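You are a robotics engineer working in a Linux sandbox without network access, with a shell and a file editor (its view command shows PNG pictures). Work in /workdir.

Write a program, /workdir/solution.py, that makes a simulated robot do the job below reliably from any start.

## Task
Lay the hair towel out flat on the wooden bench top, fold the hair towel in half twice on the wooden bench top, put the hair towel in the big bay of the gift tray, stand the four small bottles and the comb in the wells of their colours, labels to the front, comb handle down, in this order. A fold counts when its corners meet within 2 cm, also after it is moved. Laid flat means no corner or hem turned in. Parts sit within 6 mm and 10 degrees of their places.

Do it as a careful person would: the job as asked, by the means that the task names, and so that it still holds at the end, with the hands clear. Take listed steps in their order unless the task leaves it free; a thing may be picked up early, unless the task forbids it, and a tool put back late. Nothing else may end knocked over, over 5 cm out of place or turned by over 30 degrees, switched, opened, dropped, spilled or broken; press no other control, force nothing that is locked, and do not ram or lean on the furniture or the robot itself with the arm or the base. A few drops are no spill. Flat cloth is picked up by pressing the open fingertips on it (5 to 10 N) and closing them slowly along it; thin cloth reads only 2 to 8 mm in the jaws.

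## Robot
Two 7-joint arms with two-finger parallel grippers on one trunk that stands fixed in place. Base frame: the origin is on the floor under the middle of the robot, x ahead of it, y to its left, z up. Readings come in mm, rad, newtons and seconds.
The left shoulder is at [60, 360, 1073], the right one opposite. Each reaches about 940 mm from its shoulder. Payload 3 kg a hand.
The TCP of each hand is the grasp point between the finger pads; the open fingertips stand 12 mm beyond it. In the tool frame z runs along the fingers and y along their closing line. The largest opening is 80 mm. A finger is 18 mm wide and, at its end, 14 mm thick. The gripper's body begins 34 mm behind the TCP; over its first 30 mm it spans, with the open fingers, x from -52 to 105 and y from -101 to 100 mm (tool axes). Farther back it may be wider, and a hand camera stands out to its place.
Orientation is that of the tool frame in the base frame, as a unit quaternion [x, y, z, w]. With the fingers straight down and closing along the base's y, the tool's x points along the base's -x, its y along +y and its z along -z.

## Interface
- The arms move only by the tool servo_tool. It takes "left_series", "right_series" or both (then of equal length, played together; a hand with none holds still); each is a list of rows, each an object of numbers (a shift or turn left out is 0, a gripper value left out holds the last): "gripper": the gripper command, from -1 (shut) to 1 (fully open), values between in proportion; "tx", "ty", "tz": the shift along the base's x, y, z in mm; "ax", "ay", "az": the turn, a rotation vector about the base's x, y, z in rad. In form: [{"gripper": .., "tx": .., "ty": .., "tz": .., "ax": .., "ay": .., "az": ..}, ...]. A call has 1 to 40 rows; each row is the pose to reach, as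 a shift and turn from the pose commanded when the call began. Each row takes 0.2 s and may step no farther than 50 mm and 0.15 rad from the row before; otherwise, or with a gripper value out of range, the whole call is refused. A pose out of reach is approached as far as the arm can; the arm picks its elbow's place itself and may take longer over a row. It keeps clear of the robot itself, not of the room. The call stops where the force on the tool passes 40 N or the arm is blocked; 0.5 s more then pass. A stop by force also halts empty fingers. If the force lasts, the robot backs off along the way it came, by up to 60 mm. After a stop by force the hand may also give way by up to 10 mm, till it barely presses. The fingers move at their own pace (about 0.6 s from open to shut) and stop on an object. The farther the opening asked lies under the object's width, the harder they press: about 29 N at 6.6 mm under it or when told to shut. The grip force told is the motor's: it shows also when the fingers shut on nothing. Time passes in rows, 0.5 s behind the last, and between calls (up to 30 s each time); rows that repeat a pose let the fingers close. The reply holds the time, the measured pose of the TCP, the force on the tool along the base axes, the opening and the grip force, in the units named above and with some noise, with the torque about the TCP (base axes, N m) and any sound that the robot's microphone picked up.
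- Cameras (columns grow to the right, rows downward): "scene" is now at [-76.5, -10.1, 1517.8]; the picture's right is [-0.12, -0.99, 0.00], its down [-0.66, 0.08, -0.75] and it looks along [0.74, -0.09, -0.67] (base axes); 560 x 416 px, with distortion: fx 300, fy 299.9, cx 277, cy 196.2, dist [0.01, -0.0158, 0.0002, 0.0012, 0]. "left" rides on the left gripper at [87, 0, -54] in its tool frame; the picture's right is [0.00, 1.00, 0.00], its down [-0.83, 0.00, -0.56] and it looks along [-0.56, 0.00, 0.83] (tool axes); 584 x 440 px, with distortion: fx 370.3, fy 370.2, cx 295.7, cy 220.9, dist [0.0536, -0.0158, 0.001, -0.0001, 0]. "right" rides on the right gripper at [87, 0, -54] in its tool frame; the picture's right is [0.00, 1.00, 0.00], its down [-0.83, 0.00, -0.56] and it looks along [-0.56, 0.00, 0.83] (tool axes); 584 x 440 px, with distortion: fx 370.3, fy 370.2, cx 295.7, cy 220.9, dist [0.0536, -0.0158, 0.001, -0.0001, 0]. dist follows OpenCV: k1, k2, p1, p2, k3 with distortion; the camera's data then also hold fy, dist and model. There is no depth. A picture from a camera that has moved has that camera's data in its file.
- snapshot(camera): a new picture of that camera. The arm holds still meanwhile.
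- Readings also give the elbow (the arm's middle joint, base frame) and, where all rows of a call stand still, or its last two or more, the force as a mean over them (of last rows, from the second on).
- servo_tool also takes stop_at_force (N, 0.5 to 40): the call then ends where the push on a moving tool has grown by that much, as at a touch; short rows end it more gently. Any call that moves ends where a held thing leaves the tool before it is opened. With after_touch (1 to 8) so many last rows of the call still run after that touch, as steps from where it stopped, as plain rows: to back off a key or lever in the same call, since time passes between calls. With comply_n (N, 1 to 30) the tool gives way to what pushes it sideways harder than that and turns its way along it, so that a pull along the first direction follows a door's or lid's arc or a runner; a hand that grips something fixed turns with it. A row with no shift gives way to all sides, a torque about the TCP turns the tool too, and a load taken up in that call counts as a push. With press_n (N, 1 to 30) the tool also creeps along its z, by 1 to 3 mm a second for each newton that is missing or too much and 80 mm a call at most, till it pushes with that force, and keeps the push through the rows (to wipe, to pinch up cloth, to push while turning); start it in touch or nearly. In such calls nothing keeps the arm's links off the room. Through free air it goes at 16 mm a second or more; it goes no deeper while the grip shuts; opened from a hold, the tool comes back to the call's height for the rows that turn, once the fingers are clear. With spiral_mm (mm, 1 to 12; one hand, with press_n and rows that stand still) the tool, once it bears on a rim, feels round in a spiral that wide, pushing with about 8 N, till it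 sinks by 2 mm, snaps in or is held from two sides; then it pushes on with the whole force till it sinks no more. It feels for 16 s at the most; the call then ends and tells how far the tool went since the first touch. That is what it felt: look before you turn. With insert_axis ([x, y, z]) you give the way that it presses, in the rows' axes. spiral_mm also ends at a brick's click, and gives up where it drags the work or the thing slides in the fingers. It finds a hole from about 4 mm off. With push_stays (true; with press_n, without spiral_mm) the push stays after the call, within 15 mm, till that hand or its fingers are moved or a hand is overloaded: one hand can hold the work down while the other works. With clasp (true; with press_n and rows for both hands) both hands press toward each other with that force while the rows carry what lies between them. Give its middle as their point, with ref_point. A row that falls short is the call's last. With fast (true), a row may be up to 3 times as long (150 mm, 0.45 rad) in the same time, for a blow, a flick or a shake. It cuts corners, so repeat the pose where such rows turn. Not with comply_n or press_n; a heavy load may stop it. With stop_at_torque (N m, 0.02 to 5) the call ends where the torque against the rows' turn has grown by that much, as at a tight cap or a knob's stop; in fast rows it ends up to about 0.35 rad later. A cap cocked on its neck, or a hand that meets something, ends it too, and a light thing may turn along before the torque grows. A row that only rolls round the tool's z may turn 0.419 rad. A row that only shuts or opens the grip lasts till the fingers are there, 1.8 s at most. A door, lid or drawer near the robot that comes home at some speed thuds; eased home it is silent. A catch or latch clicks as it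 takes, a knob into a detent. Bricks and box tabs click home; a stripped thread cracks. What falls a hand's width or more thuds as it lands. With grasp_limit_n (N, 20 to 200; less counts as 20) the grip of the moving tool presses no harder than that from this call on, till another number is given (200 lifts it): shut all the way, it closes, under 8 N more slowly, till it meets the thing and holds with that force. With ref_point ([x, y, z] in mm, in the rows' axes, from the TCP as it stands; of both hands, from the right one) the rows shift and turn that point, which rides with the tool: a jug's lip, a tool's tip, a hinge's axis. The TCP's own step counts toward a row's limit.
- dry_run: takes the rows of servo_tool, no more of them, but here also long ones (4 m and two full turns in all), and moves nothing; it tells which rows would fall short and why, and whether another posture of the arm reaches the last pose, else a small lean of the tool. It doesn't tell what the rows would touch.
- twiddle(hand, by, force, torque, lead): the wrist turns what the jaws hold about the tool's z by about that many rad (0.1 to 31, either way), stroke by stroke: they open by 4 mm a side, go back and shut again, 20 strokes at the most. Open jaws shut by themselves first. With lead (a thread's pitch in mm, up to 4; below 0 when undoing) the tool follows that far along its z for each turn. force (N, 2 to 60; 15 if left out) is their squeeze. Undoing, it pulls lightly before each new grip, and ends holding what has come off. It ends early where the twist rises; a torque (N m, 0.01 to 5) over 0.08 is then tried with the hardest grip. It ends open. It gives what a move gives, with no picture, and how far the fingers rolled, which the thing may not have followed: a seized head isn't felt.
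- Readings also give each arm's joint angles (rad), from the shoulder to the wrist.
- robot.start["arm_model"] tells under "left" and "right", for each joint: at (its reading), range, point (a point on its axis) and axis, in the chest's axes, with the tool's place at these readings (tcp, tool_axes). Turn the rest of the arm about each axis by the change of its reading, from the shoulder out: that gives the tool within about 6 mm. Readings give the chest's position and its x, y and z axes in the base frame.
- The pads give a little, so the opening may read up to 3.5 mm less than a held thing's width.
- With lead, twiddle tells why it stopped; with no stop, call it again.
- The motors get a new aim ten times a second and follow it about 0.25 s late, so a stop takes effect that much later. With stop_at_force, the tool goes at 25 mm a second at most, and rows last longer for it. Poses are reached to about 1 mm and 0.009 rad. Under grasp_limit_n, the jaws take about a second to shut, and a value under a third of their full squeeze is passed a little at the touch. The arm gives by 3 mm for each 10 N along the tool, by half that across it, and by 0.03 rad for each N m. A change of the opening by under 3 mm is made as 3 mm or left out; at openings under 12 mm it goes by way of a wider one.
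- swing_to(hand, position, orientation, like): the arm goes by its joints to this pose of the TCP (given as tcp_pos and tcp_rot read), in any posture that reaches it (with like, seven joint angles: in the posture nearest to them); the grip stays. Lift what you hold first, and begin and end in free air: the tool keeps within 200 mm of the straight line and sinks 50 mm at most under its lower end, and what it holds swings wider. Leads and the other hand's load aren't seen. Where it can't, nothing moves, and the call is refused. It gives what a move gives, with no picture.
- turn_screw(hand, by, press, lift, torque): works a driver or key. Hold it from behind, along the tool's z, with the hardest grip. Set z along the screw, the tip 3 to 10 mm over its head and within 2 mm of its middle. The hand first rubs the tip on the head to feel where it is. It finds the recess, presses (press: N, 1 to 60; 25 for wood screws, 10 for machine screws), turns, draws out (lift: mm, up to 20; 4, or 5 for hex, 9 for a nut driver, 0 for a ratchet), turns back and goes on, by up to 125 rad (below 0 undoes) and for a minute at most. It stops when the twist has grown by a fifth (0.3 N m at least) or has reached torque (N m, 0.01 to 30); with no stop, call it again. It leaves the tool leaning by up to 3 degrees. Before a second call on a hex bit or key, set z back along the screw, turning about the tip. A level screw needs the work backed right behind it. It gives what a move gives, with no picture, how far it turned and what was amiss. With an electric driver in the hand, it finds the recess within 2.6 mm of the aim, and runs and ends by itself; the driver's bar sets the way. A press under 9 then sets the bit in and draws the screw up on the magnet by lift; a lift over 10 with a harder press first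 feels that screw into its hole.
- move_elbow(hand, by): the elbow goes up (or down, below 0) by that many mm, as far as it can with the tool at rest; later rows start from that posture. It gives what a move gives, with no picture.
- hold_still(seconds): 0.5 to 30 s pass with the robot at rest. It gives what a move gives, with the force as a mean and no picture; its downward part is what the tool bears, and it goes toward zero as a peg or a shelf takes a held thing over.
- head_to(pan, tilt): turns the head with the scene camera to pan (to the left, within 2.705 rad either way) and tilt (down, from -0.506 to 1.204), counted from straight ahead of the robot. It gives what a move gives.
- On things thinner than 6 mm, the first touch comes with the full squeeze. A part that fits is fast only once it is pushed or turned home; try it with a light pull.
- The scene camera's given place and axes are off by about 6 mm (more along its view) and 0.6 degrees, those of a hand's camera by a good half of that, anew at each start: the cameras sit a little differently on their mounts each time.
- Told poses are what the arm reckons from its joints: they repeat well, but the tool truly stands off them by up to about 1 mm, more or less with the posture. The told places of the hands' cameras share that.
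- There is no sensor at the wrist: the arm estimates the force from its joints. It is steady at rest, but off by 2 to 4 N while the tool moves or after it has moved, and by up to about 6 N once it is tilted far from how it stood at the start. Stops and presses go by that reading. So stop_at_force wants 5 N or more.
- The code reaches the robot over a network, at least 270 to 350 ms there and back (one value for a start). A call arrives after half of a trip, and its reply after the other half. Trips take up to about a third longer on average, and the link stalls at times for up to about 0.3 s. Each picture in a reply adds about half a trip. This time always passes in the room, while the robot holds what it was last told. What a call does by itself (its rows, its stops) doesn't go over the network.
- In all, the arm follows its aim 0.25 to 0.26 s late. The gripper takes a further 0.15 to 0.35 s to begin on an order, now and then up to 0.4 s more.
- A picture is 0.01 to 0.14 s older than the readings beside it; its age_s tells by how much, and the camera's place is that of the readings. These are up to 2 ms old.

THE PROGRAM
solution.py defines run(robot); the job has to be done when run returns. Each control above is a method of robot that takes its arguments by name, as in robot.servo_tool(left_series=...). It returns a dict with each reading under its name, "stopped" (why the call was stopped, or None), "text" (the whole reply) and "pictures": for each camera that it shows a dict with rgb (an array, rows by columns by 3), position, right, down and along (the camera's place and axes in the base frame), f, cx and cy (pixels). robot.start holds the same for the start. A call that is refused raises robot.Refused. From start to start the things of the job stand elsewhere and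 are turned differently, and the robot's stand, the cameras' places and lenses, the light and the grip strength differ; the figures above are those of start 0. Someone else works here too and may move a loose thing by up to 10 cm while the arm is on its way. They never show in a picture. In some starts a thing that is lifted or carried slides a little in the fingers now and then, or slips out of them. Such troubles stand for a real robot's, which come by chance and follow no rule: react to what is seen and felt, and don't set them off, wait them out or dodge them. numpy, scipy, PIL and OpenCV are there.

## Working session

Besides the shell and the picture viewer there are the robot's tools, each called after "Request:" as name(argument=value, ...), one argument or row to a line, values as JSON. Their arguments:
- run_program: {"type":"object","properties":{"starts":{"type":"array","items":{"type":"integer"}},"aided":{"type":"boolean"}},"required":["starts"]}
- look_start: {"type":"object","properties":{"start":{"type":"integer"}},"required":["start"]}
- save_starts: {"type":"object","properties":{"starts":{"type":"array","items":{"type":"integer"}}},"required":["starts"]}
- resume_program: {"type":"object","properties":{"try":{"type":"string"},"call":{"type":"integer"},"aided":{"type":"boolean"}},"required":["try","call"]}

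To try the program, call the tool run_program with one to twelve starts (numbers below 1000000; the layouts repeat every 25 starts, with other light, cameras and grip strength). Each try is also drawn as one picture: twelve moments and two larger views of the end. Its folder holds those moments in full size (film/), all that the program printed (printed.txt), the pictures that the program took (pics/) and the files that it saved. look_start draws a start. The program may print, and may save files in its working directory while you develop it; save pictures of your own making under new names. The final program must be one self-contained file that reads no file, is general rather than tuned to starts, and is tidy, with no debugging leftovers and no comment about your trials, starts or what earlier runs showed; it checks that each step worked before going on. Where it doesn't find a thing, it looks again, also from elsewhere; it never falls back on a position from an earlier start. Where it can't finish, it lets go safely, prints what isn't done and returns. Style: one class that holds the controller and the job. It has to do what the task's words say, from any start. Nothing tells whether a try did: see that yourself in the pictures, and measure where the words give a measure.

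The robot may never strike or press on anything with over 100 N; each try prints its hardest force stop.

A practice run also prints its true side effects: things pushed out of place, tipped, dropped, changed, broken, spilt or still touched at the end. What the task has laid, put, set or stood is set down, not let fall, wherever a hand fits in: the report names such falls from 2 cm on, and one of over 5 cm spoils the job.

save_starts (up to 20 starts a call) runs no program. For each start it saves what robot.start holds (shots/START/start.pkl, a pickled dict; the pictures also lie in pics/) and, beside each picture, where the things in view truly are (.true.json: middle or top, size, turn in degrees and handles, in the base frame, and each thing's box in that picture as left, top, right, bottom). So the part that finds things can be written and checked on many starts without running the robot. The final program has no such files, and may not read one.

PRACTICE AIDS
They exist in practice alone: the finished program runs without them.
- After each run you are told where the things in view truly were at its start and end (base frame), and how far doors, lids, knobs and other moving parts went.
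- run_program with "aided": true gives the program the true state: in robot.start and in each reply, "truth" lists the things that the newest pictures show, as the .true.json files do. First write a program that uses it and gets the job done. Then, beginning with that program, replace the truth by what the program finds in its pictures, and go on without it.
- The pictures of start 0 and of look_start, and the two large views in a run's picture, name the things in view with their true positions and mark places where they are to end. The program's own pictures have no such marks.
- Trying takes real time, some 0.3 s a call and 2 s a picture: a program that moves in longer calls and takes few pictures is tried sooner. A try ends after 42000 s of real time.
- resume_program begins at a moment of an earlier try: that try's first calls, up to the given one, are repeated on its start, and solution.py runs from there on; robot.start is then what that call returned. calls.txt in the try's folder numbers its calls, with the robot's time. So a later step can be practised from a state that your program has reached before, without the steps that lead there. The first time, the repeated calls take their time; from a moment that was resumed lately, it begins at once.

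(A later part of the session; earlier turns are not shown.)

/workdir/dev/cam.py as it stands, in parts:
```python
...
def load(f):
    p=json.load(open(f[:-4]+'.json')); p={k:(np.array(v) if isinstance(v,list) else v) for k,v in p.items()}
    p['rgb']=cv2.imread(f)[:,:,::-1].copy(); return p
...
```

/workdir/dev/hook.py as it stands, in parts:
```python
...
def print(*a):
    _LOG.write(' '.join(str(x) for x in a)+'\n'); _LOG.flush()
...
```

Request:
run_program(
  starts=[101,112,120,122,119,116,108,110],
  aided=true,
)

```text
start 101: the program ran to its end; ended at 273 s after 134 calls; force stops 0; side effects: none; picture: runs/035_start101/film.png
truly, at the start (base frame, mm): hair towel middle [718.0, 123.0, 809.0], its own corners [[807.0, 200.0, 783.0], [705.0, 99.0, 784.0], [594.0, 165.0, 783.0], [751.0, 54.0, 784.0]], 20% lying open; wooden bench top top [770.0, -150.0, 780.0], turned -90.0 degrees; big bay of the gift tray top [667.0, -240.0, 784.0], turned -90.0 degrees; mini shampoo middle [754.0, -407.0, 833.0], turned 34.0 degrees; mini conditioner middle [628.0, -495.0, 841.0], turned -105.0 degrees; hair oil middle [564.0, -625.0, 821.0], turned 27.0 degrees; hair serum middle [568.0, -515.0, 833.0], turned -90.0 degrees; comb middle [568.0, -459.0, 855.0], turned -90.0 degrees; kit board middle [600.0, -455.0, 795.0], turned -90.0 degrees; gift tray middle [705.0, -240.0, 798.0], turned -90.0 degrees
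truly, at the end (base frame, mm): hair towel middle [718.0, 123.0, 809.0], its own corners [[807.0, 200.0, 783.0], [705.0, 99.0, 784.0], [594.0, 165.0, 783.0], [751.0, 54.0, 784.0]], 20% lying open; wooden bench top top [770.0, -150.0, 780.0], turned -90.0 degrees; big bay of the gift tray top [667.0, -239.0, 784.0], turned -90.0 degrees; mini shampoo middle [834.0, -163.0, 837.0], turned -87.0 degrees; mini conditioner middle [833.0, -213.0, 837.0], turned -90.0 degrees; hair oil middle [833.0, -257.0, 825.0], turned 1.0 degrees; hair serum middle [833.0, -292.0, 829.0], turned 177.0 degrees; comb middle [837.0, -327.0, 851.0], turned 0.0 degrees; kit board middle [601.0, -455.0, 795.0], turned -90.0 degrees
truly, parts that move: flip lid turns from 0 (shut) to 165 (open) degrees: 0 at the start, 0 to 0 on the way, 0 at the end; flip lid turns from 0 (shut) to 165 (open) degrees: 0 at the start, 0 to 0 on the way, 0 at the end; flip lid turns from 0 (shut) to 165 (open) degrees: 0 at the start, 0 to 0 on the way, 0 at the end; flip lid turns from 0 (shut) to 165 (open) degrees: 0 at the start, 0 to 0 on the way, 0 at the end; flip lid turns from 0 (shut) to 165 (open) degrees: 0 at the start, 0 to 0 on the way, 0 at the end

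start 112: the program ran to its end; ended at 310 s after 153 calls; force stops 0; side effects: none; picture: runs/035_start112/film.png
truly, at the start (base frame, mm): hair towel middle [694.0, 206.0, 809.0], its own corners [[791.0, 265.0, 783.0], [675.0, 179.0, 783.0], [582.0, 262.0, 783.0], [820.0, 198.0, 790.0]], 19% lying open; wooden bench top top [770.0, -50.0, 780.0], turned -90.0 degrees; big bay of the gift tray top [667.0, -140.0, 784.0], turned -90.0 degrees; mini shampoo middle [721.0, -359.0, 833.0], turned -141.0 degrees; mini conditioner middle [628.0, -395.0, 841.0], turned -105.0 degrees; hair oil middle [616.0, -285.0, 829.0], turned 165.0 degrees; hair serum middle [568.0, -415.0, 833.0], turned -90.0 degrees; comb middle [568.0, -359.0, 855.0], turned -90.0 degrees; kit board middle [600.0, -355.0, 795.0], turned -90.0 degrees; gift tray middle [705.0, -140.0, 798.0], turned -90.0 degrees; lab beaker middle [995.0, 325.0, 827.0], turned -180.0 degrees
truly, at the end (base frame, mm): hair towel middle [694.0, 206.0, 809.0], its own corners [[791.0, 265.0, 783.0], [675.0, 179.0, 783.0], [582.0, 262.0, 783.0], [820.0, 198.0, 790.0]], 19% lying open; wooden bench top top [770.0, -50.0, 780.0], turned -90.0 degrees; big bay of the gift tray top [667.0, -137.0, 784.0], turned -90.0 degrees; mini shampoo middle [791.0, -322.0, 791.0], turned -48.0 degrees; mini conditioner middle [833.0, -109.0, 837.0], turned -91.0 degrees; hair oil middle [833.0, -153.0, 825.0], turned 180.0 degrees; hair serum middle [833.0, -187.0, 829.0], turned -179.0 degrees; comb middle [830.0, -222.0, 852.0], turned -180.0 degrees; kit board middle [601.0, -355.0, 795.0], turned -90.0 degrees
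truly, parts that move: flip lid turns from 0 (shut) to 165 (open) degrees: 0 at the start, 0 to 0 on the way, 0 at the end; flip lid turns from 0 (shut) to 165 (open) degrees: 0 at the start, 0 to 0 on the way, 0 at the end; flip lid turns from 0 (shut) to 165 (open) degrees: 0 at the start, 0 to 0 on the way, 0 at the end; flip lid turns from 0 (shut) to 165 (open) degrees: 0 at the start, 0 to 0 on the way, 0 at the end; flip lid turns from 0 (shut) to 165 (open) degrees: 0 at the start, 0 to 0 on the way, 0 at the end

start 120: the program ran to its end; ended at 411 s after 199 calls; force stops 0; side effects: none; picture: runs/035_start120/film.png
truly, at the start (base frame, mm): hair towel middle [653.0, 89.0, 809.0], its own corners [[763.0, 129.0, 783.0], [631.0, 70.0, 785.0], [559.0, 177.0, 783.0], [672.0, 5.0, 783.0]], 21% lying open; wooden bench top top [770.0, -150.0, 780.0], turned -90.0 degrees; big bay of the gift tray top [667.0, -240.0, 784.0], turned -90.0 degrees; mini shampoo middle [646.0, -390.0, 841.0], turned -140.0 degrees; mini conditioner middle [628.0, -495.0, 841.0], turned -105.0 degrees; hair oil middle [587.0, -391.0, 829.0], turned 60.0 degrees; hair serum middle [568.0, -515.0, 833.0], turned -90.0 degrees; comb middle [568.0, -459.0, 855.0], turned -90.0 degrees; kit board middle [600.0, -455.0, 795.0], turned -90.0 degrees; gift tray middle [705.0, -240.0, 798.0], turned -90.0 degrees
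truly, at the end (base frame, mm): hair towel middle [653.0, 89.0, 808.0], its own corners [[763.0, 129.0, 783.0], [631.0, 70.0, 785.0], [558.0, 177.0, 783.0], [670.0, 2.0, 783.0]], 21% lying open; wooden bench top top [770.0, -150.0, 780.0], turned -90.0 degrees; big bay of the gift tray top [666.0, -239.0, 784.0], turned -90.0 degrees; mini shampoo middle [831.0, -163.0, 837.0], turned -89.0 degrees; mini conditioner middle [832.0, -211.0, 837.0], turned -90.0 degrees; hair oil middle [832.0, -256.0, 825.0], turned -179.0 degrees; hair serum middle [747.0, -3.0, 790.0], turned 173.0 degrees; comb middle [835.0, -324.0, 852.0], turned -1.0 degrees; kit board middle [600.0, -455.0, 795.0], turned -90.0 degrees
truly, parts that move: flip lid turns from 0 (shut) to 165 (open) degrees: 0 at the start, 0 to 0 on the way, 0 at the end; flip lid turns from 0 (shut) to 165 (open) degrees: 0 at the start, 0 to 0 on the way, 0 at the end; flip lid turns from 0 (shut) to 165 (open) degrees: 0 at the start, 0 to 0 on the way, 0 at the end; kitchen scale tare button slides from 0 (shut) to 2 (open) mm: -0 at the start, -0 to -0 on the way, -0 at the end; flip lid turns from 0 (shut) to 165 (open) degrees: 0 at the start, 0 to 0 on the way, 0 at the end

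start 122: the program ran to its end; ended at 166 s after 70 calls; force stops 0; side effects: none; picture: runs/035_start122/film.png
truly, at the start (base frame, mm): hair towel middle [653.0, 25.0, 808.0], its own corners [[765.0, 58.0, 783.0], [631.0, 9.0, 785.0], [557.0, 118.0, 784.0], [688.0, -64.0, 783.0]], 21% lying open; wooden bench top top [770.0, -250.0, 780.0], turned -90.0 degrees; big bay of the gift tray top [667.0, -340.0, 784.0], turned -90.0 degrees; mini shampoo middle [747.0, -607.0, 833.0], turned -76.0 degrees; mini conditioner middle [628.0, -595.0, 841.0], turned -105.0 degrees; hair oil middle [651.0, -688.0, 794.0], turned 180.0 degrees; hair serum middle [568.0, -615.0, 833.0], turned -90.0 degrees; comb middle [568.0, -559.0, 855.0], turned -90.0 degrees
truly, at the end (base frame, mm): hair towel middle [653.0, 25.0, 808.0], its own corners [[765.0, 58.0, 783.0], [631.0, 9.0, 785.0], [557.0, 118.0, 784.0], [688.0, -64.0, 783.0]], 21% lying open; wooden bench top top [770.0, -250.0, 780.0], turned -90.0 degrees; big bay of the gift tray top [667.0, -340.0, 784.0], turned -90.0 degrees; mini shampoo middle [747.0, -607.0, 833.0], turned -76.0 degrees; mini conditioner middle [628.0, -595.0, 841.0], turned -105.0 degrees; hair oil middle [695.0, -741.0, 794.0], turned -155.0 degrees; hair serum middle [568.0, -615.0, 833.0], turned -90.0 degrees; comb middle [568.0, -559.0, 855.0], turned -90.0 degrees; kit board middle [600.0, -555.0, 795.0], turned -90.0 degrees
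truly, parts that move: top drawer unit drawer slides from 0 (shut) to 455 (open) mm: 0 at the start, 0 to 0 on the way, 0 at the end

start 119: the program ran to its end; ended at 548 s after 252 calls; force stops 1, the hardest at 64 N; side effects: gift comb on the floor; picture: runs/035_start119/film.png
truly, at the start (base frame, mm): hair towel middle [672.0, 197.0, 809.0], its own corners [[775.0, 249.0, 783.0], [652.0, 169.0, 783.0], [564.0, 262.0, 783.0], [799.0, 178.0, 786.0]], 19% lying open; wooden bench top top [770.0, -100.0, 780.0], turned -90.0 degrees; big bay of the gift tray top [667.0, -190.0, 784.0], turned -90.0 degrees; mini shampoo middle [731.0, -464.0, 833.0], turned -166.0 degrees; mini conditioner middle [625.0, -438.0, 841.0], turned -103.0 degrees; hair oil middle [743.0, -385.0, 821.0], turned -7.0 degrees; hair serum middle [565.0, -460.0, 833.0], turned -88.0 degrees; comb middle [564.0, -403.0, 855.0], turned -88.0 degrees; kit board middle [596.0, -399.0, 795.0], turned -88.0 degrees; gift tray middle [705.0, -190.0, 798.0], turned -90.0 degrees
truly, at the end (base frame, mm): hair towel middle [672.0, 197.0, 809.0], its own corners [[775.0, 249.0, 783.0], [652.0, 169.0, 783.0], [564.0, 262.0, 783.0], [799.0, 178.0, 786.0]], 19% lying open; wooden bench top top [770.0, -100.0, 780.0], turned -90.0 degrees; big bay of the gift tray top [669.0, -190.0, 784.0], turned -90.0 degrees; mini shampoo middle [835.0, -114.0, 837.0], turned -89.0 degrees; mini conditioner middle [835.0, -163.0, 837.0], turned -91.0 degrees
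truly, parts that move: flip lid turns from 0 (shut) to 165 (open) degrees: 0 at the start, 0 to 0 on the way, 0 at the end; flip lid turns from 0 (shut) to 165 (open) degrees: 0 at the start, 0 to 0 on the way, 0 at the end; flip lid turns from 0 (shut) to 165 (open) degrees: 0 at the start, 0 to 0 on the way, 0 at the end; flip lid turns from 0 (shut) to 165 (open) degrees: 0 at the start, 0 to 0 on the way, 0 at the end; flip lid turns from 0 (shut) to 165 (open) degrees: 0 at the start, 0 to 0 on the way, 0 at the end; flip lid turns from 0 (shut) to 165 (open) degrees: 0 at the start, 0 to 0 on the way, 0 at the end

start 116: the program ran to its end; ended at 276 s after 134 calls; force stops 0; side effects: none; picture: runs/035_start116/film.png
truly, at the start (base frame, mm): hair towel middle [608.0, 13.0, 807.0], its own corners [[725.0, 25.0, 783.0], [593.0, -13.0, 783.0], [544.0, 126.0, 783.0], [613.0, -69.0, 783.0]], 21% lying open; wooden bench top top [770.0, -250.0, 780.0], turned -90.0 degrees; big bay of the gift tray top [667.0, -340.0, 784.0], turned -90.0 degrees; mini shampoo middle [530.0, -692.0, 833.0], turned -96.0 degrees; mini conditioner middle [628.0, -595.0, 841.0], turned -105.0 degrees; hair oil middle [706.0, -656.0, 821.0], turned 38.0 degrees; hair serum middle [568.0, -615.0, 833.0], turned -90.0 degrees; comb middle [568.0, -559.0, 855.0], turned -90.0 degrees
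truly, at the end (base frame, mm): hair towel middle [608.0, 13.0, 807.0], its own corners [[725.0, 25.0, 783.0], [593.0, -13.0, 783.0], [544.0, 126.0, 783.0], [613.0, -69.0, 783.0]], 21% lying open; wooden bench top top [770.0, -250.0, 780.0], turned -90.0 degrees; big bay of the gift tray top [666.0, -338.0, 784.0], turned -90.0 degrees; mini shampoo middle [832.0, -262.0, 837.0], turned -91.0 degrees; mini conditioner middle [832.0, -310.0, 837.0], turned -91.0 degrees; hair oil middle [832.0, -354.0, 825.0], turned 3.0 degrees; hair serum middle [832.0, -389.0, 829.0], turned -178.0 degrees; comb middle [836.0, -424.0, 852.0], turned 0.0 degrees; kit board middle [602.0, -555.0, 795.0], turned -90.0 degrees
truly, parts that move: flip lid turns from 0 (shut) to 165 (open) degrees: 0 at the start, 0 to 0 on the way, 0 at the end; flip lid turns from 0 (shut) to 165 (open) degrees: 0 at the start, 0 to 0 on the way, 0 at the end; flip lid turns from 0 (shut) to 165 (open) degrees: 0 at the start, 0 to 0 on the way, 0 at the end; flip lid turns from 0 (shut) to 165 (open) degrees: 0 at the start, 0 to 0 on the way, 0 at the end; flip lid turns from 0 (shut) to 165 (open) degrees: 0 at the start, 0 to 0 on the way, 0 at the end; flip lid turns from 0 (shut) to 165 (open) degrees: 0 at the start, 0 to 0 on the way, 0 at the end

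start 108: the program ran to its end; ended at 306 s after 150 calls; force stops 0; side effects: none; picture: runs/035_start108/film.png
truly, at the start (base frame, mm): hair towel middle [724.0, 82.0, 808.0], its own corners [[823.0, 142.0, 783.0], [706.0, 57.0, 783.0], [607.0, 134.0, 783.0], [854.0, 64.0, 792.0]], 20% lying open; wooden bench top top [770.0, -150.0, 780.0], turned -90.0 degrees; big bay of the gift tray top [667.0, -240.0, 784.0], turned -90.0 degrees; mini shampoo middle [715.0, -447.0, 833.0], turned 54.0 degrees; mini conditioner middle [628.0, -495.0, 841.0], turned -105.0 degrees; hair oil middle [589.0, -618.0, 821.0], turned 5.0 degrees; hair serum middle [568.0, -515.0, 833.0], turned -90.0 degrees; comb middle [568.0, -459.0, 855.0], turned -90.0 degrees
truly, at the end (base frame, mm): hair towel middle [724.0, 82.0, 808.0], its own corners [[823.0, 142.0, 783.0], [706.0, 57.0, 783.0], [607.0, 134.0, 783.0], [854.0, 64.0, 792.0]], 20% lying open; wooden bench top top [770.0, -150.0, 780.0], turned -90.0 degrees; big bay of the gift tray top [667.0, -240.0, 784.0], turned -90.0 degrees; mini shampoo middle [833.0, -164.0, 837.0], turned -89.0 degrees; mini conditioner middle [628.0, -495.0, 841.0], turned -105.0 degrees; hair oil middle [833.0, -257.0, 825.0], turned 1.0 degrees; hair serum middle [568.0, -515.0, 833.0], turned -90.0 degrees; comb middle [568.0, -459.0, 855.0], turned -90.0 degrees; kit board middle [600.0, -455.0, 795.0], turned -90.0 degrees
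truly, parts that move: flip lid turns from 0 (shut) to 165 (open) degrees: 0 at the start, 0 to 0 on the way, 0 at the end; flip lid turns from 0 (shut) to 165 (open) degrees: 0 at the start, 0 to 0 on the way, 0 at the end; flip lid turns from 0 (shut) to 165 (open) degrees: 0 at the start, 0 to 0 on the way, 0 at the end; flip lid turns from 0 (shut) to 165 (open) degrees: 0 at the start, 0 to 0 on the way, 0 at the end

start 110: the program ran to its end; ended at 285 s after 135 calls; force stops 0; side effects: none; picture: runs/035_start110/film.png
truly, at the start (base frame, mm): hair towel middle [636.0, 121.0, 810.0], its own corners [[750.0, 140.0, 783.0], [610.0, 101.0, 783.0], [573.0, 232.0, 783.0], [645.0, 46.0, 785.0]], 21% lying open; wooden bench top top [770.0, -150.0, 780.0], turned -90.0 degrees; big bay of the gift tray top [667.0, -240.0, 784.0], turned -90.0 degrees; mini shampoo middle [642.0, -385.0, 841.0], turned -7.0 degrees; mini conditioner middle [628.0, -495.0, 841.0], turned -105.0 degrees; hair oil middle [744.0, -498.0, 821.0], turned -136.0 degrees; hair serum middle [568.0, -515.0, 833.0], turned -90.0 degrees; comb middle [568.0, -459.0, 855.0], turned -90.0 degrees; kit board middle [600.0, -455.0, 795.0], turned -90.0 degrees; gift tray middle [705.0, -240.0, 798.0], turned -90.0 degrees
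truly, at the end (base frame, mm): hair towel middle [636.0, 121.0, 810.0], its own corners [[750.0, 140.0, 783.0], [610.0, 101.0, 783.0], [573.0, 232.0, 783.0], [645.0, 46.0, 785.0]], 21% lying open; wooden bench top top [770.0, -150.0, 780.0], turned -90.0 degrees; big bay of the gift tray top [666.0, -239.0, 784.0], turned -90.0 degrees; mini shampoo middle [832.0, -163.0, 837.0], turned -89.0 degrees; mini conditioner middle [833.0, -212.0, 837.0], turned -91.0 degrees; hair oil middle [832.0, -256.0, 825.0], turned -180.0 degrees; hair serum middle [832.0, -291.0, 829.0], turned -177.0 degrees; comb middle [835.0, -326.0, 852.0], turned 0.0 degrees; kit board middle [601.0, -455.0, 795.0], turned -90.0 degrees
truly, parts that move: flip lid turns from 0 (shut) to 165 (open) degrees: 0 at the start, 0 to 0 on the way, 0 at the end; flip lid turns from 0 (shut) to 165 (open) degrees: 0 at the start, 0 to 0 on the way, 0 at the end; flip lid turns from 0 (shut) to 165 (open) degrees: 0 at the start, 0 to 0 on the way, 0 at the end; flip lid turns from 0 (shut) to 165 (open) degrees: 0 at the start, 0 to 0 on the way, 0 at the end; flip lid turns from 0 (shut) to 165 (open) degrees: 0 at the start, 0 to 0 on the way, 0 at the end
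```

```bash
cd /workdir; for s in 122 108; do echo == $s; cut -c1-190 runs/035_start$s/log.txt | grep -v '  free' | sed -n '4,200p' | head -42; done
```

```text
== 122
  search serum [567.6, -614.1, 789.2] [0.0, 0.0, 1.0] 0.00 0.37
  search hair oil [649.4, -645.4, 795.2] [0.0, -1.0, -0.1] 99.61 0.57
  search shampoo [747.1, -604.2, 778.0] [0.0, 0.0, 1.0] -166.71 0.40
  search conditioner [626.9, -594.4, 789.1] [0.0, 0.0, 1.0] 167.31 0.57
  search comb [566.1, -528.8, 788.0] [0.0, 0.0, 1.0] 178.69 0.24
  inspect hair oil [650.5, -646.6, 793.0] [0.5, -57.3, 1.5] 0.29 0.50 20.10 81.00 | T [651.0, -688.0] z778.0 y180.0 t90
PLAN hair oil 57.95 18 [-0.6, 3.7, 79.1] [[651.2, -725.6, 798.8] -87.53 [4.3, 36.1] None] [[664.3, -143.1, 859.1] 135.00 [-37.1, 37.1] None]
  hover hair oil [-0.2, 0.0, 0.7] 0.01 | T [695.0, -741.0] z774.0 y-155.0 t90
#23 t56 transfer  -> !! the hair oil is not where it was | w 79.9 31.9 | 
Standing the things in their wells: the hair oil is not where it was.
  not kept hair oil [0.8, -0.0, -1.2] 0.00
  search hair oil [677.4, -702.3, 796.1] [0.4, -0.9, -0.1] 112.63 0.62
   #29 right hand out of reach, approached as far as the arm can: row 5 (row 5: the arm is stretched; short by 25.0 mm and 0.052 rad)
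Standing the things in their wells: the right hand fell short of [ 671. -854.  971.].
   #34 right hand out of reach, approached as far as the arm can: row 5 (row 5: the arm is stretched; short by 25.0 mm and 0.052 rad)
Standing the things in their wells: the right hand fell short of [ 671. -854.  971.].
   #39 right hand out of reach, approached as far as the arm can: row 5 (row 5: the arm is stretched; short by 26.0 mm and 0.052 rad)
Standing the things in their wells: the right hand fell short of [ 671. -854.  971.].
   #44 right hand out of reach, approached as far as the arm can: row 5 (row 5: the arm is stretched; short by 24.0 mm and 0.052 rad)
Standing the things in their wells: the right hand fell short of [ 671. -854.  971.].
   #49 right hand out of reach, approached as far as the arm can: row 5 (row 5: the arm is stretched; short by 26.0 mm and 0.052 rad)
Standing the things in their wells: the right hand fell short of [ 671. -854.  971.].
   #54 right hand out of reach, approached as far as the arm can: row 5 (row 5: the arm is stretched; short by 25.0 mm and 0.052 rad)
Standing the things in their wells: the right hand fell short of [ 671. -854.  971.].
   #59 right hand out of reach, approached as far as the arm can: row 5 (row 5: the arm is stretched; short by 25.0 mm and 0.052 rad)
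Standing the things in their wells: the right hand fell short of [ 671. -854.  971.].
   #64 right hand out of reach, approached as far as the arm can: row 5 (row 5: the arm is stretched; short by 25.0 mm and 0.052 rad)
Standing the things in their wells: the right hand fell short of [ 671. -854.  971.].
   #69 right hand out of reach, approached as far as the arm can: row 5 (row 5: the arm is stretched; short by 25.0 mm and 0.052 rad)
Standing the things in their wells: the right hand fell short of [ 671. -854.  971.].
== 108
  search serum [567.2, -514.9, 789.0] [0.0, 0.0, 1.0] 0.00 0.38
  search hair oil [588.1, -617.6, 782.4] [0.0, 0.0, 1.0] 0.00 0.25
  search shampoo [713.9, -447.0, 779.8] [0.0, 0.0, 1.0] -35.32 0.60
  search conditioner [627.0, -495.3, 788.2] [0.0, 0.0, 1.0] 165.99 0.66
  search comb [617.0, -495.7, 788.0] [0.0, 0.0, 1.0] -2.60 0.27
  inspect hair oil [588.4, -618.1, 780.0] [0.0, 0.0, 57.3] 3.00 0.48 4.29 3.00 | T [589.0, -618.0] z780.0 y5.0 t0
PLAN hair oil 0.99 28 [0.0, 0.0, 55.0] [[588.4, -618.1, 835.0] 48.00 [0.0, 0.0] None] [[832.7, -257.1, 839.0] 45.10 [0.0, 0.0] None]
  hover hair oil [0.4, 0.4, 0.0] 0.37 | T [589.0, -618.0] z780.0 y5.0 t0
  shut 27.30 28 25.50 [-0.2, -0.8, 0.3]
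  held hair oil [0.2, 0.0, 0.0] [-1.3, -1.1, -0.0] 0.40 [832.6, -257.3, 819.2] | T [833.0, -257.0] z817.0 y1.0 t0
  tray [0.3, -0.1, 0.0] 0.62 [833.0, -257.2, 784.0]
   #31 stopped stopped in row 13 (right hand): the force on the tool changed by as much as was asked; the commanded pose now 
  down stopped in row 13 (r [0.7, 0.2, 2.2] [-2.00 0.50 -0.10]
#32 t77 transfer  -> None | w 80.1 40.3 | 
  inspect hair oil [834.4, -256.4, 784.0] [-1.7, -0.6, 57.3] 0.09 0.47 7.10 0.00 | T [833.0, -257.0] z784.0 y1.0 t0
  inspect shampoo [714.7, -447.7, 780.0] [0.0, 0.0, 57.3] -37.22 0.62 0.00 0 | T [715.0, -447.0] z780.0 y54.0 t0
PLAN shampoo 10.00 37.00 [0.0, 0.0, 78.0] [[714.7, -447.7, 858.0] 142.78 [-11.9, 9.1] None] [[832.9, -164.2, 862.0] 0.03 [15.0, 0.0] None]
  hover shampoo [0.9, 0.3, 0.0] 0.48 | T [715.0, -447.0] z780.0 y54.0 t0
  shut 36.90 37.00 25.10 [0.2, -0.4, -0.3]
  held shampoo [0.2, -0.5, 0.0] [-1.8, 0.2, -0.0] 0.46 [833.4, -164.3, 819.6] | T [833.0, -164.0] z819.0 y-89.0 t0
  tray [0.2, -0.2, 0.0] 0.62 [833.1, -164.4, 784.0]
  down  [0.1, -0.6, 0.4] [-1.20 0.70 -1.10]
#56 t130 transfer  -> None | w 80.1 49.9 | 
  inspect shampoo [833.7, -163.7, 784.0] [-0.9, -0.8, 57.3] -176.46 0.53 0.00 0 | T [833.0, -164.0] z784.0 y-89.0 t0
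  inspect conditioner [627.4, -494.8, 788.0] [0.0, 0.0, 57.3] 166.99 0.69 0.00 0 | T [628.0, -495.0] z788.0 y-105.0 t0
PLAN conditioner 61.13 37.00 [0.0, 0.0, 78.0] [[627.4, -494.8, 866.0] -13.01 [-36.5, 8.4] None] [[663.6, -41.3, 858.0] -30.00 [-32.5, 18.8] None]
  hover conditioner [-0.0, -0.6, 0.0] 0.11 | T [628.0, -495.0] z788.0 y-105.0 t0
#71 t157 transfer  -> !! the conditioner is not where it was | w 80.1 51.0 | 
Standing the things in their wells: the conditioner is not where it was.
  inspect conditioner [627.4, -495.0, 788.0] [0.0, 0.0, 57.3] 166.33 0.69 0.00 0 | T [628.0, -495.0] z788.0 y-105.0 t0
PLAN conditioner 61.01 37.00 [0.0, 0.0, 78.0] [[627.4, -495.0, 866.0] -13.67 [-36.4, 8.9] None] [[663.6, -41.3, 858.0] -30.00 [-32.5, 18.8] None]
  hover conditioner [-0.4, -0.2, 0.0] 0.11 | T [628.0, -495.0] z788.0 y-105.0 t0
#82 t177 transfer  -> !! the conditioner is not where it was | w 80.1 51.0 | 
Standing the things in their wells: the conditioner is not where it was.
  inspect conditioner [627.5, -495.1, 788.0] [0.0, 0.0, 57.3] 166.04 0.73 0.00 0 | T [628.0, -495.0] z788.0 y-105.0 t0
PLAN conditioner 60.97 37.00 [0.0, 0.0, 78.0] [[627.5, -495.1, 866.0] -13.96 [-36.4, 9.0] None] [[663.6, -41.3, 858.0] -30.00 [-32.5, 18.8] None]
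  hover conditioner [-0.3, -0.1, 0.0] 0.10 | T [628.0, -495.0] z788.0 y-105.0 t0
#93 t198 transfer  -> !! the conditioner is not where it was | w 80.1 51.0 | 
Standing the things in their wells: the conditioner is not where it was.
  inspect conditioner [627.3, -495.1, 788.0] [0.0, 0.0, 57.3] 165.97 0.72 0.00 0 | T [628.0, -495.0] z788.0 y-105.0 t0
PLAN conditioner 61.27 37.00 [0.0, 0.0, 78.0] [[627.3, -495.1, 866.0] -14.03 [-36.4, 9.1] None] [[663.6, -41.3, 858.0] -30.00 [-32.5, 18.8] None]
  hover conditioner [-0.2, -0.2, 0.0] 0.12 | T [628.0, -495.0] z788.0 y-105.0 t0
```

```bash
cd /workdir && for s in 112 120; do echo == $s; cut -c1-190 runs/035_start$s/log.txt | grep -v -e '  free' -e '  tray' -e 'transfer  -> None' -e '  shut' -e 'down  ' | sed -n '4,200p' | head -48; done
```

```text
== 112
  search serum [567.2, -414.0, 788.5] [0.0, 0.0, 1.0] 0.00 0.44
  search hair oil [614.9, -284.3, 788.5] [0.0, 0.0, 1.0] 0.00 0.36
  search shampoo [720.4, -357.3, 778.5] [0.0, 0.0, 1.0] 128.81 0.55
  search conditioner [627.0, -394.6, 788.4] [0.0, 0.0, 1.0] 166.14 0.66
  search comb [567.9, -353.3, 788.0] [0.0, 0.0, 1.0] 173.38 0.47
  inspect hair oil [615.3, -284.7, 788.0] [0.0, 0.0, 57.3] -16.00 0.40 10.06 -16.00 | T [616.0, -285.0] z788.0 y165.0 t0
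PLAN hair oil 5.00 28 [0.0, 0.0, 55.0] [[615.3, -284.7, 843.0] -61.00 [7.3, -13.1] None] [[832.3, -156.6, 839.0] -44.94 [10.6, -10.6] None]
  hover hair oil [-0.1, -1.1, 0.0] 0.38 | T [616.0, -285.0] z788.0 y165.0 t0
  held hair oil [0.5, -0.5, 0.0] [-0.8, 0.6, -0.0] 0.46 [832.5, -156.9, 818.9] | T [833.0, -157.0] z818.0 y-179.0 t0
  inspect hair oil [833.1, -155.4, 784.0] [-1.5, -0.6, 57.3] 0.06 0.53 9.80 0.00 | T [832.0, -156.0] z784.0 y-179.0 t0
  inspect shampoo [720.3, -358.6, 780.0] [0.0, 0.0, 57.3] 128.56 0.60 0.00 0 | T [721.0, -359.0] z780.0 y-141.0 t0
PLAN shampoo 48.67 23.00 [0.0, 0.0, 78.0] [[720.3, -358.6, 858.0] 38.56 [-5.9, -4.7] None] [[662.4, 59.8, 858.0] 150.00 [6.5, -3.8] None]
  hover shampoo [0.2, -0.8, 0.0] 0.48 | T [721.0, -359.0] z780.0 y-141.0 t0
   #50 stopped stopped in row 5 (right hand): the held thing left the tool; the commanded pose is now the measured one
#50 t108 transfer  -> !! stopped in row 5 (right hand): the held thing left the tool; | w 80.1 0.0 | 
Standing the things in their wells: stopped in row 5 (right hand): the held thing left the tool; the commanded pose is now the measured one.
  not kept shampoo [7.7, 5.3, 0.0] 0.56
  search shampoo [728.3, -352.9, 779.2] [0.0, 0.0, 1.0] 127.13 0.55
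  inspect shampoo [728.9, -354.3, 780.0] [0.0, 0.0, 57.3] 126.96 0.59 0.00 0 | T [730.0, -355.0] z780.0 y-142.0 t0
PLAN shampoo 48.45 23.00 [0.0, 0.0, 78.0] [[728.9, -354.3, 858.0] 36.96 [-6.0, -4.5] None] [[662.4, 59.8, 858.0] 150.00 [6.5, -3.8] None]
  hover shampoo [-0.0, -0.8, 0.0] 0.49 | T [730.0, -355.0] z780.0 y-142.0 t0
   #64 stopped stopped in row 7 (right hand): the held thing left the tool; the commanded pose is now the measured one
#64 t136 transfer  -> !! stopped in row 7 (right hand): the held thing left the tool; | w 80.1 0.0 | 
Standing the things in their wells: stopped in row 7 (right hand): the held thing left the tool; the commanded pose is now the measured one.
  not kept shampoo [-10.3, 0.5, 0.0] 0.00
  search shampoo [750.6, -356.6, 790.8] [0.7, 0.7, -0.0] -46.89 0.57
  inspect conditioner [627.3, -394.7, 788.0] [0.0, 0.0, 57.3] 166.56 0.74 0.00 0 | T [628.0, -395.0] z788.0 y-105.0 t0
PLAN conditioner 20.62 23.00 [0.0, 0.0, 86.0] [[627.3, -394.7, 874.0] 76.56 [7.0, 29.2] None] [[831.7, -112.8, 870.0] 90.16 [-0.1, 30.0] None]
  hover conditioner [0.2, 0.0, 0.0] 0.69 | T [628.0, -395.0] z788.0 y-105.0 t0
  held conditioner [-0.3, -1.7, 0.0] [0.1, -0.5, -0.0] 0.40 [831.8, -113.0, 819.3] | T [832.0, -113.0] z819.0 y-91.0 t0
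  inspect conditioner [835.0, -108.3, 784.0] [-1.4, -0.8, 57.3] -177.97 0.67 0.00 0 | T [834.0, -109.0] z784.0 y-91.0 t0
  inspect serum [567.3, -414.5, 788.0] [0.0, 0.0, 57.3] -90.00 0.53 15.01 -90.00 | T [568.0, -415.0] z788.0 y-90.0 t0
PLAN serum 11.24 18 [0.0, 0.0, 85.0] [[567.3, -414.5, 873.0] 45.00 [5.3, 5.3] None] [[832.9, -190.4, 869.0] -44.67 [5.3, -5.3] None]
  hover serum [0.9, 0.4, 0.0] 0.39 | T [568.0, -415.0] z788.0 y-90.0 t0
  held serum [0.3, -1.2, -0.0] [-0.1, 0.6, -0.0] 0.47 [832.8, -190.3, 819.9] | T [833.0, -190.0] z820.0 y-179.0 t0
  inspect serum [833.8, -186.9, 784.0] [-1.0, -0.3, 57.3] -179.67 0.67 12.04 -2.00 | T [833.0, -187.0] z784.0 y-179.0 t0
  inspect comb [568.3, -355.1, 788.0] [-0.4, 0.1, 57.3] 178.93 0.66 0.00 0 | T [568.0, -358.0] z788.0 y-90.0 t0
PLAN comb 5.36 6.00 [0.0, -5.0, 112.0] [[567.6, -349.9, 900.0] 88.96 [0.5, 7.4] None] [[838.2, -223.2, 896.0] 0.47 [7.5, 0.1] None]
  hover comb [0.3, -1.3, 0.0] 0.41 | T [568.0, -358.0] z788.0 y-90.0 t0
  held comb [0.9, 0.0, -0.0] [-0.0, 0.1, 0.0] 0.57 [832.7, -222.6, 819.8] | T [829.0, -223.0] z820.0 y180.0 t0
  inspect comb [832.3, -222.5, 784.0] [0.1, 0.2, 57.3] 89.90 0.60 0.00 0 | T [830.0, -222.0] z784.0 y-180.0 t0
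== 120
  search serum [567.4, -515.2, 789.3] [0.0, 0.0, 1.0] 0.00 0.44
  search hair oil [586.2, -392.1, 789.5] [0.0, 0.0, 1.0] 0.00 0.32
  search shampoo [645.2, -390.4, 788.1] [0.0, 0.0, 1.0] 130.66 0.58
  search conditioner [627.2, -495.6, 788.6] [0.0, 0.0, 1.0] 167.00 0.62
  search comb [629.6, -499.5, 788.0] [0.0, 0.0, 1.0] 10.33 0.21
  inspect shampoo [645.6, -390.7, 788.0] [0.0, 0.0, 57.3] 128.56 0.53 0.00 0 | T [646.0, -390.0] z788.0 y-140.0 t0
PLAN shampoo 7.50 37.00 [0.0, 0.0, 78.0] [[645.6, -390.7, 866.0] -51.44 [4.7, -5.9] None] [[832.8, -164.4, 862.0] -0.01 [7.5, -0.0] None]
  hover shampoo [-1.4, 0.4, 0.0] 0.50 | T [646.0, -390.0] z788.0 y-140.0 t0
   #24 stopped stopped in row 3 (right hand): the force on the tool changed by as much as was asked; the commanded pose now l
#24 t57 transfer  -> !! stopped in row 3 (right hand): the force on the tool changed | w 80.1 51.0 | 
Standing the things in their wells: stopped in row 3 (right hand): the force on the tool changed by as much as was asked; the commanded pose now lies on the row's line, as far along as the t
  not kept serum [-5.4, -4.0, 0.0] 0.05
  search serum [557.4, -528.4, 799.6] [-0.2, -1.0, -0.1] 81.04 0.60
  not kept comb [1.2, -3.5, 0.0] 0.15
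  search comb [567.0, -462.6, 808.1] [0.1, -1.0, 0.1] 3.13 0.68
  inspect shampoo [645.7, -390.8, 788.0] [0.0, 0.0, 57.3] 128.84 0.50 0.00 0 | T [646.0, -390.0] z788.0 y-140.0 t0
PLAN shampoo 7.50 37.00 [0.0, 0.0, 78.0] [[645.7, -390.8, 866.0] -51.16 [4.7, -5.8] None] [[832.8, -164.4, 862.0] -0.01 [7.5, -0.0] None]
  hover shampoo [-1.3, 0.6, 0.0] 0.51 | T [646.0, -390.0] z788.0 y-140.0 t0
  held shampoo [-0.4, -0.6, 0.0] [-1.1, -0.5, -0.0] 0.61 [832.5, -164.7, 819.6] | T [832.0, -165.0] z819.0 y-89.0 t0
  inspect shampoo [833.1, -163.2, 784.0] [-1.0, -1.2, 57.3] -175.81 0.58 0.00 0 | T [832.0, -164.0] z784.0 y-89.0 t0
  inspect hair oil [586.7, -391.5, 788.0] [0.0, 0.0, 57.3] 59.00 0.35 11.28 59.00 | T [587.0, -391.0] z788.0 y60.0 t0
PLAN hair oil 1.07 28 [0.0, 0.0, 55.0] [[586.7, -391.5, 843.0] -76.00 [0.0, 0.0] None] [[832.9, -257.5, 839.0] 45.15 [0.0, 0.0] None]
  hover hair oil [-1.3, -0.4, 0.0] 0.28 | T [587.0, -391.0] z788.0 y60.0 t0
  held hair oil [1.0, -0.7, 0.0] [-0.1, -0.5, -0.0] 0.38 [832.2, -257.1, 820.0] | T [832.0, -258.0] z820.0 y-179.0 t0
  inspect hair oil [833.0, -257.4, 784.0] [-1.6, -0.4, 57.3] -179.86 0.49 6.93 0.00 | T [832.0, -258.0] z784.0 y-179.0 t0
  inspect conditioner [627.7, -495.4, 788.0] [0.0, 0.0, 57.3] 165.85 0.72 0.00 0 | T [628.0, -495.0] z788.0 y-105.0 t0
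PLAN conditioner 5.23 23.00 [0.0, 0.0, 78.0] [[627.7, -495.4, 866.0] 75.85 [1.8, 7.3] None] [[833.2, -213.1, 862.0] 90.03 [-0.0, 7.5] None]
  hover conditioner [0.9, -0.3, 0.0] 0.67 | T [628.0, -495.0] z788.0 y-105.0 t0
  held conditioner [1.2, -0.7, 0.0] [-0.2, 0.1, -0.0] 0.58 [833.5, -213.7, 819.9] | T [834.0, -213.0] z820.0 y-90.0 t1
  inspect conditioner [832.4, -210.8, 784.0] [-0.8, -0.7, 57.3] -176.89 0.66 0.00 0 | T [832.0, -211.0] z784.0 y-90.0 t0
  inspect comb [570.0, -463.8, 800.5] [1.7, -56.8, 7.0] -177.32 0.42 0.00 0 | T [572.0, -531.0] z788.0 y80.0 t90
  inspect serum [557.9, -528.7, 798.6] [-11.1, -55.9, -5.6] -4.22 0.58 19.62 39.00 | T [549.0, -572.0] z775.0 y-4.0 t97
PLAN serum 171.93 18 [-6.7, 5.4, 84.2] [[541.5, -611.7, 798.9] 79.09 [-5.1, 6.7] None] [[663.4, -44.3, 798.0] 90.31 [-6.3, 5.6] None]
  hover serum [0.8, -0.2, 0.1] 0.45 | T [549.0, -572.0] z775.0 y-4.0 t97
  held serum [1.0, 0.1, -1.0] [-0.7, -0.1, 0.7] 0.34 [662.9, 40.9, 833.5] | T [663.0, -4.0] z810.0 y5.0 t96
  inspect serum [662.0, 39.9, 794.8] [-0.3, -57.2, -2.8] 3.05 0.50 17.36 1.00 | T [662.0, -4.0] z775.0 y4.0 t94
  inspect serum [662.2, 39.9, 794.6] [-0.2, -57.2, -2.9] 3.28 0.50 16.42 0.00 | T [662.0, -4.0] z775.0 y4.0 t94
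PLAN serum 159.43 20 [-5.4, 4.5, 63.6] [[661.9, -24.0, 798.4] 89.90 [-5.3, 2.9] None] [[733.4, -23.4, 797.3] 90.14 [-5.3, 2.9] None]
  hover serum [1.1, -0.0, 0.1] 0.51 | T [662.0, -4.0] z775.0 y4.0 t94
  held serum [0.9, -0.0, 0.4] [-0.4, -0.0, 1.0] 0.37 [732.9, 40.7, 828.7] | T [733.0, -3.0] z810.0 y3.0 t93
  inspect serum [731.4, 42.4, 798.3] [4.6, -56.4, -8.7] 7.33 0.12 15.81 33.00 | T [747.0, -3.0] z776.0 y173.0 t90
  not kept serum [8.6, -0.1, 1.4] 0.37
  search serum [868.8, -345.0, 818.6] [-0.8, 0.6, 0.0] 137.42 0.10
  hunt serum [762.5, -339.6, 821.7] [0.9, 0.4, -0.0] 0.07
  hunt serum [839.1, -298.8, 784.0] [-0.1, -0.0, 1.0] 0.01
  hunt serum [738.9, -40.7, 797.1] [0.2, 1.0, -0.1] 0.56
  inspect serum [743.2, -39.7, 790.5] [6.0, 57.0, 0.2] 173.55 0.44 17.67 21.00 | T [747.0, -3.0] z776.0 y173.0 t90
  inspect comb [568.1, -463.3, 802.2] [2.5, -57.2, 1.6] -177.48 0.60 0.00 0 | T [572.0, -531.0] z788.0 y86.0 t90
```

```bash
cd /workdir && grep -e shut -e 'left the' runs/035_start112/log.txt | cut -c1-100; sed -n '48,51p;62,65p' runs/035_start112/calls.txt; for s in 119; do echo == $s; cut -c1-170 runs/035_start$s/log.txt | grep -v -e '  free' -e '  tray' -e 'transfer  -> ' -e '  shut' -e 'down  ' -e hunt | sed -n '4,200p' | head -42; done; grep -h -e 'held' runs/035_start1{01,10,16}/log.txt | cut -c1-150
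```

```text
  shut 27.30 28 24.40 [-0.4, 0.3, 0.3]
  shut 23.10 23.00 24.50 [-0.3, 0.3, 0.7]
   #50 stopped stopped in row 5 (right hand): the held thing left the tool; the commanded pose is no
#50 t108 transfer  -> !! stopped in row 5 (right hand): the held thing left the tool; | w 80.1 0.0 |
Standing the things in their wells: stopped in row 5 (right hand): the held thing left the tool; the
  shut 23.10 23.00 24.00 [0.1, -0.3, 0.1]
   #64 stopped stopped in row 7 (right hand): the held thing left the tool; the commanded pose is no
#64 t136 transfer  -> !! stopped in row 7 (right hand): the held thing left the tool; | w 80.1 0.0 |
Standing the things in their wells: stopped in row 7 (right hand): the held thing left the tool; the
  shut 22.70 23.00 24.10 [-0.1, -0.1, 0.5]
  shut 17.40 18 23.90 [-0.4, -0.5, -0.3]
  shut 5.90 6.00 24.30 [0.0, 0.1, 0.7]
48 104.7 s servo_tool
49 106.3 s servo_tool
50 107.9 s servo_tool
51 109.5 s servo_tool
62 132.2 s servo_tool
63 133.9 s servo_tool
64 136.0 s servo_tool
65 138.7 s servo_tool
== 119
  search serum [565.4, -459.5, 788.8] [0.0, 0.0, 1.0] 0.00 0.42
  search hair oil [743.7, -384.9, 779.9] [0.0, 0.0, 1.0] 0.00 0.52
  search shampoo [731.3, -463.8, 778.8] [0.0, 0.0, 1.0] 100.62 0.64
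  search conditioner [624.7, -438.3, 787.9] [0.0, 0.0, 1.0] 167.25 0.62
  search comb [563.9, -398.9, 788.0] [0.0, 0.0, 1.0] 179.88 0.53
  inspect shampoo [731.3, -464.7, 780.0] [0.0, 0.0, 57.3] 100.56 0.55 0.00 0 | T [731.0, -464.0] z780.0 y-166.0 t0
PLAN shampoo 17.00 23.00 [0.0, 0.0, 78.0] [[731.3, -464.7, 858.0] 10.56 [14.7, 2.7] None] [[833.3, -114.5, 862.0] 89.83 [0.0, 15.0] None]
  hover shampoo [-0.5, -0.6, 0.0] 0.56 | T [731.0, -464.0] z780.0 y-166.0 t0
  held shampoo [0.3, 0.5, 0.0] [0.2, -1.4, -0.0] 0.75 [833.2, -114.3, 820.1] | T [833.0, -114.0] z820.0 y-88.0 t0
  inspect shampoo [835.1, -113.4, 784.0] [-1.0, -1.1, 57.3] -175.36 0.54 0.00 0 | T [834.0, -114.0] z784.0 y-89.0 t0
  inspect hair oil [743.3, -385.1, 780.0] [0.0, 0.0, 57.3] -8.00 0.46 9.78 -8.00 | T [743.0, -385.0] z780.0 y-7.0 t0
PLAN hair oil 2.50 28 [0.0, 0.0, 55.0] [[743.3, -385.1, 835.0] -53.00 [-4.5, 6.0] None] [[833.2, -206.9, 839.0] 134.96 [5.3, -5.3] None]
  hover hair oil [-0.9, 0.2, 0.0] 0.30 | T [743.0, -385.0] z780.0 y-7.0 t0
  held hair oil [-0.1, 0.2, 0.0] [0.7, -0.2, -0.0] 0.30 [833.0, -206.8, 819.7] | T [834.0, -207.0] z820.0 y-178.0 t0
  inspect hair oil [836.4, -207.8, 784.0] [-1.7, -0.4, 57.3] 179.95 0.49 6.88 0.00 | T [835.0, -208.0] z784.0 y-180.0 t0
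  inspect conditioner [624.6, -438.6, 788.0] [0.0, 0.0, 57.3] 168.31 0.72 0.00 0 | T [625.0, -438.0] z788.0 y-103.0 t0
PLAN conditioner 16.57 23.00 [0.0, 0.0, 86.0] [[624.6, -438.6, 874.0] 78.31 [6.1, 29.4] None] [[834.6, -162.9, 870.0] 89.11 [0.5, 30.0] None]
  hover conditioner [0.3, -0.0, 0.0] 0.70 | T [625.0, -438.0] z788.0 y-103.0 t0
  held conditioner [-0.0, 1.2, 0.0] [0.2, -1.5, -0.0] 0.47 [833.9, -162.8, 820.8] | T [834.0, -162.0] z821.0 y-92.0 t0
  inspect conditioner [836.7, -163.4, 784.0] [-1.1, -0.7, 57.3] -177.56 0.66 0.00 0 | T [836.0, -164.0] z784.0 y-91.0 t0
  inspect serum [565.1, -460.2, 788.0] [0.0, 0.0, 57.3] -88.00 0.56 13.83 -88.00 | T [565.0, -460.0] z788.0 y-88.0 t0
PLAN serum 10.77 18 [0.0, 0.0, 85.0] [[565.1, -460.2, 873.0] 32.00 [12.7, 7.9] None] [[835.8, -241.9, 869.0] -59.55 [7.6, -12.9] None]
  hover serum [0.8, 0.3, 0.0] 0.45 | T [565.0, -460.0] z788.0 y-88.0 t0
  held serum [1.3, -2.9, 0.0] [-1.2, 1.2, -0.0] 0.38 [835.8, -241.5, 819.9] | T [836.0, -242.0] z819.0 y-180.0 t0
  inspect serum [835.5, -241.3, 784.0] [-1.1, -0.4, 57.3] -179.56 0.66 9.83 -2.00 | T [834.0, -242.0] z784.0 y179.0 t0
  inspect comb [569.0, -401.4, 788.0] [-3.0, 0.4, 57.2] 158.90 0.65 0.00 0 | T [564.0, -403.0] z788.0 y-88.0 t0
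PLAN comb 3.90 6.00 [0.0, -5.0, 112.0] [[564.9, -395.9, 899.9] 68.92 [3.0, -0.4] None] [[829.2, -277.4, 896.0] 179.46 [0.0, 0.0] None]
  hover comb [-0.7, -1.3, -0.0] 0.31 | T [564.0, -403.0] z788.0 y-88.0 t0
   #124 stopped stopped in row 18 (right hand): the force on the tool passed its limit at 64 N (the readings are from after th
  held comb [0.7, 0.9, 0.0] [0.1, -0.0, 0.0] 0.00 [567.8, -401.1, 823.4] | T [563.0, -403.0] z834.0 y-111.0 t3
Standing the things in their wells: stopped in row 18 (right hand): the force on the tool passed its limit at 64 N (the readings are from after the stop); the commanded p
   #133 heard: thud, thud, thud
  not kept comb [-3.8, -0.1, -0.2] 0.00
  search comb [750.0, -300.8, 810.0] [1.0, 0.2, -0.1] -76.76 0.02
  inspect comb [813.6, -179.3, 788.0] [0.6, 1.2, 57.3] -18.21 0.10 0.00 0 | T [-11.0, -704.0] z0.0 y-113.0 t90
   #155 right hand out of reach, approached as far as the arm can: row 7 (row 7: the arm is stretched; short by 15.0 mm and 0.07 rad)
Standing the things in their wells: the right hand fell short of [ 565. -984. 1041.].
  not kept comb [-3.0, 1.3, -0.2] 0.00
  search comb [770.5, -315.3, 791.9] [0.8, 0.6, 0.0] -56.35 0.03
  inspect comb [808.0, -177.2, 788.0] [1.8, 0.2, 57.3] -2.86 0.11 0.00 0 | T [-11.0, -704.0] z0.0 y-113.0 t90
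   #178 right hand out of reach, approached as far as the arm can: row 7 (row 7: the arm is stretched; short by 14.0 mm and 0.07 rad)
Standing the things in their wells: the right hand fell short of [ 565. -984. 1041.].
  held hair oil [1.0, -0.4, -0.0] [-0.4, 0.4, -0.0] 0.45 [833.0, -257.3, 819.8] | T [833.0, -257.0] z820.0 y1.0 t0
  held shampoo [-1.6, 0.2, -0.0] [-0.1, -0.0, -0.0] 0.40 [833.6, -164.2, 820.6] | T [834.0, -164.0] z820.0 y-88.0 t0
  held conditioner [0.5, -0.3, 0.0] [0.1, -0.1, -0.0] 0.46 [831.7, -213.8, 819.1] | T [832.0, -214.0] z817.0 y-90.0 t0
  held serum [0.3, -0.3, 0.0] [-1.1, 0.4, -0.0] 0.40 [833.8, -291.5, 819.7] | T [834.0, -291.0] z820.0 y178.0 t0
  held comb [-1.2, 0.1, -0.0] [0.0, 0.0, 0.0] 0.41 [832.6, -326.7, 819.5] | T [836.0, -326.0] z819.0 y0.0 t0
  held hair oil [0.7, -0.5, 0.0] [-0.5, -0.0, -0.0] 0.44 [834.3, -258.0, 820.8] | T [833.0, -257.0] z821.0 y-180.0 t0
  held shampoo [0.3, 1.7, -0.0] [0.6, -0.2, -0.0] 0.76 [833.1, -165.2, 819.3] | T [833.0, -164.0] z819.0 y-89.0 t0
  held conditioner [0.6, -1.2, 0.0] [0.4, -0.9, -0.0] 0.49 [831.4, -212.8, 819.6] | T [832.0, -213.0] z819.0 y-91.0 t0
  held serum [1.0, -0.8, 0.0] [-0.9, 0.3, -0.0] 0.39 [833.6, -291.8, 819.4] | T [833.0, -291.0] z819.0 y-177.0 t0
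  held comb [0.3, -0.1, 0.0] [-0.0, -0.0, -0.0] 0.45 [832.8, -326.6, 819.8] | T [835.0, -327.0] z819.0 y0.0 t1
  held hair oil [2.2, -0.2, -0.0] [0.1, -0.9, -0.0] 0.39 [833.9, -358.1, 819.7] | T [833.0, -357.0] z820.0 y2.0 t1
  held shampoo [0.1, 1.1, 0.0] [0.5, -0.2, -0.0] 0.65 [833.8, -264.7, 819.8] | T [834.0, -265.0] z820.0 y-92.0 t1
  held conditioner [0.2, -1.6, 0.0] [0.5, 0.1, -0.0] 0.48 [832.5, -311.2, 819.2] | T [832.0, -311.0] z819.0 y-91.0 t1
  held serum [1.1, -1.9, -0.0] [0.1, -0.3, -0.0] 0.38 [832.9, -391.3, 819.6] | T [832.0, -390.0] z820.0 y-179.0 t0
  held comb [1.5, -0.3, 0.0] [0.0, -0.1, 0.0] 0.47 [833.5, -426.0, 819.7] | T [836.0, -426.0] z819.0 y0.0 t0
```

```bash
cd /workdir && sed -n '118,134p' runs/035_start119/calls.txt | tr '\n' ';'; grep -A8 'PLAN comb' runs/035_start119/log.txt | cut -c1-260 | head -12; python3 - <<'E'
import pickle
H=pickle.load(open('/workdir/runs/035_start119/states.pkl','rb'))
print(len(H))
E
ls runs/035_start119/film; cat runs/035_start119/printed.txt | head
```

```text
118 239.1 s snapshot;119 243.6 s servo_tool;120 243.9 s snapshot;121 247.1 s servo_tool;122 248.8 s servo_tool;123 250.4 s servo_tool;124 254.8 s servo_tool;125 256.4 s servo_tool;126 261.0 s servo_tool;127 262.4 s servo_tool;128 262.7 s snapshot;129 264.1 s servo_tool;130 267.5 s servo_tool;131 269.3 s servo_tool;132 270.9 s servo_tool;133 274.1 s servo_tool;134 274.4 s snapshot;PLAN comb 3.90 6.00 [0.0, -5.0, 112.0] [[564.9, -395.9, 899.9] 68.92 [3.0, -0.4] None] [[829.2, -277.4, 896.0] 179.46 [0.0, 0.0] None]
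  hover comb [-0.7, -1.3, -0.0] 0.31 | T [564.0, -403.0] z788.0 y-88.0 t0
  shut 5.90 6.00 21.20 [0.1, 0.1, -0.2]
   #124 stopped stopped in row 18 (right hand): the force on the tool passed its limit at 64 N (the readings are from after th
  held comb [0.7, 0.9, 0.0] [0.1, -0.0, 0.0] 0.00 [567.8, -401.1, 823.4] | T [563.0, -403.0] z834.0 y-111.0 t3
  down  [0.0, -0.6, 0.2] [0.00 -1.80 1.20]
#131 t269 transfer  -> !! stopped in row 18 (right hand): the force on the tool passed | w 80.0 19.1 | 
Standing the things in their wells: stopped in row 18 (right hand): the force on the tool passed its limit at 64 N (the readings are from after the stop); the commanded pose is now the measured one.
   #133 heard: thud, thud, thud
251
00_0s.png
01_26s.png
02_56s.png
03_82s.png
04_112s.png
05_143s.png
06_183s.png
07_232s.png
08_293s.png
09_367s.png
10_463s.png
11_548s.png
```

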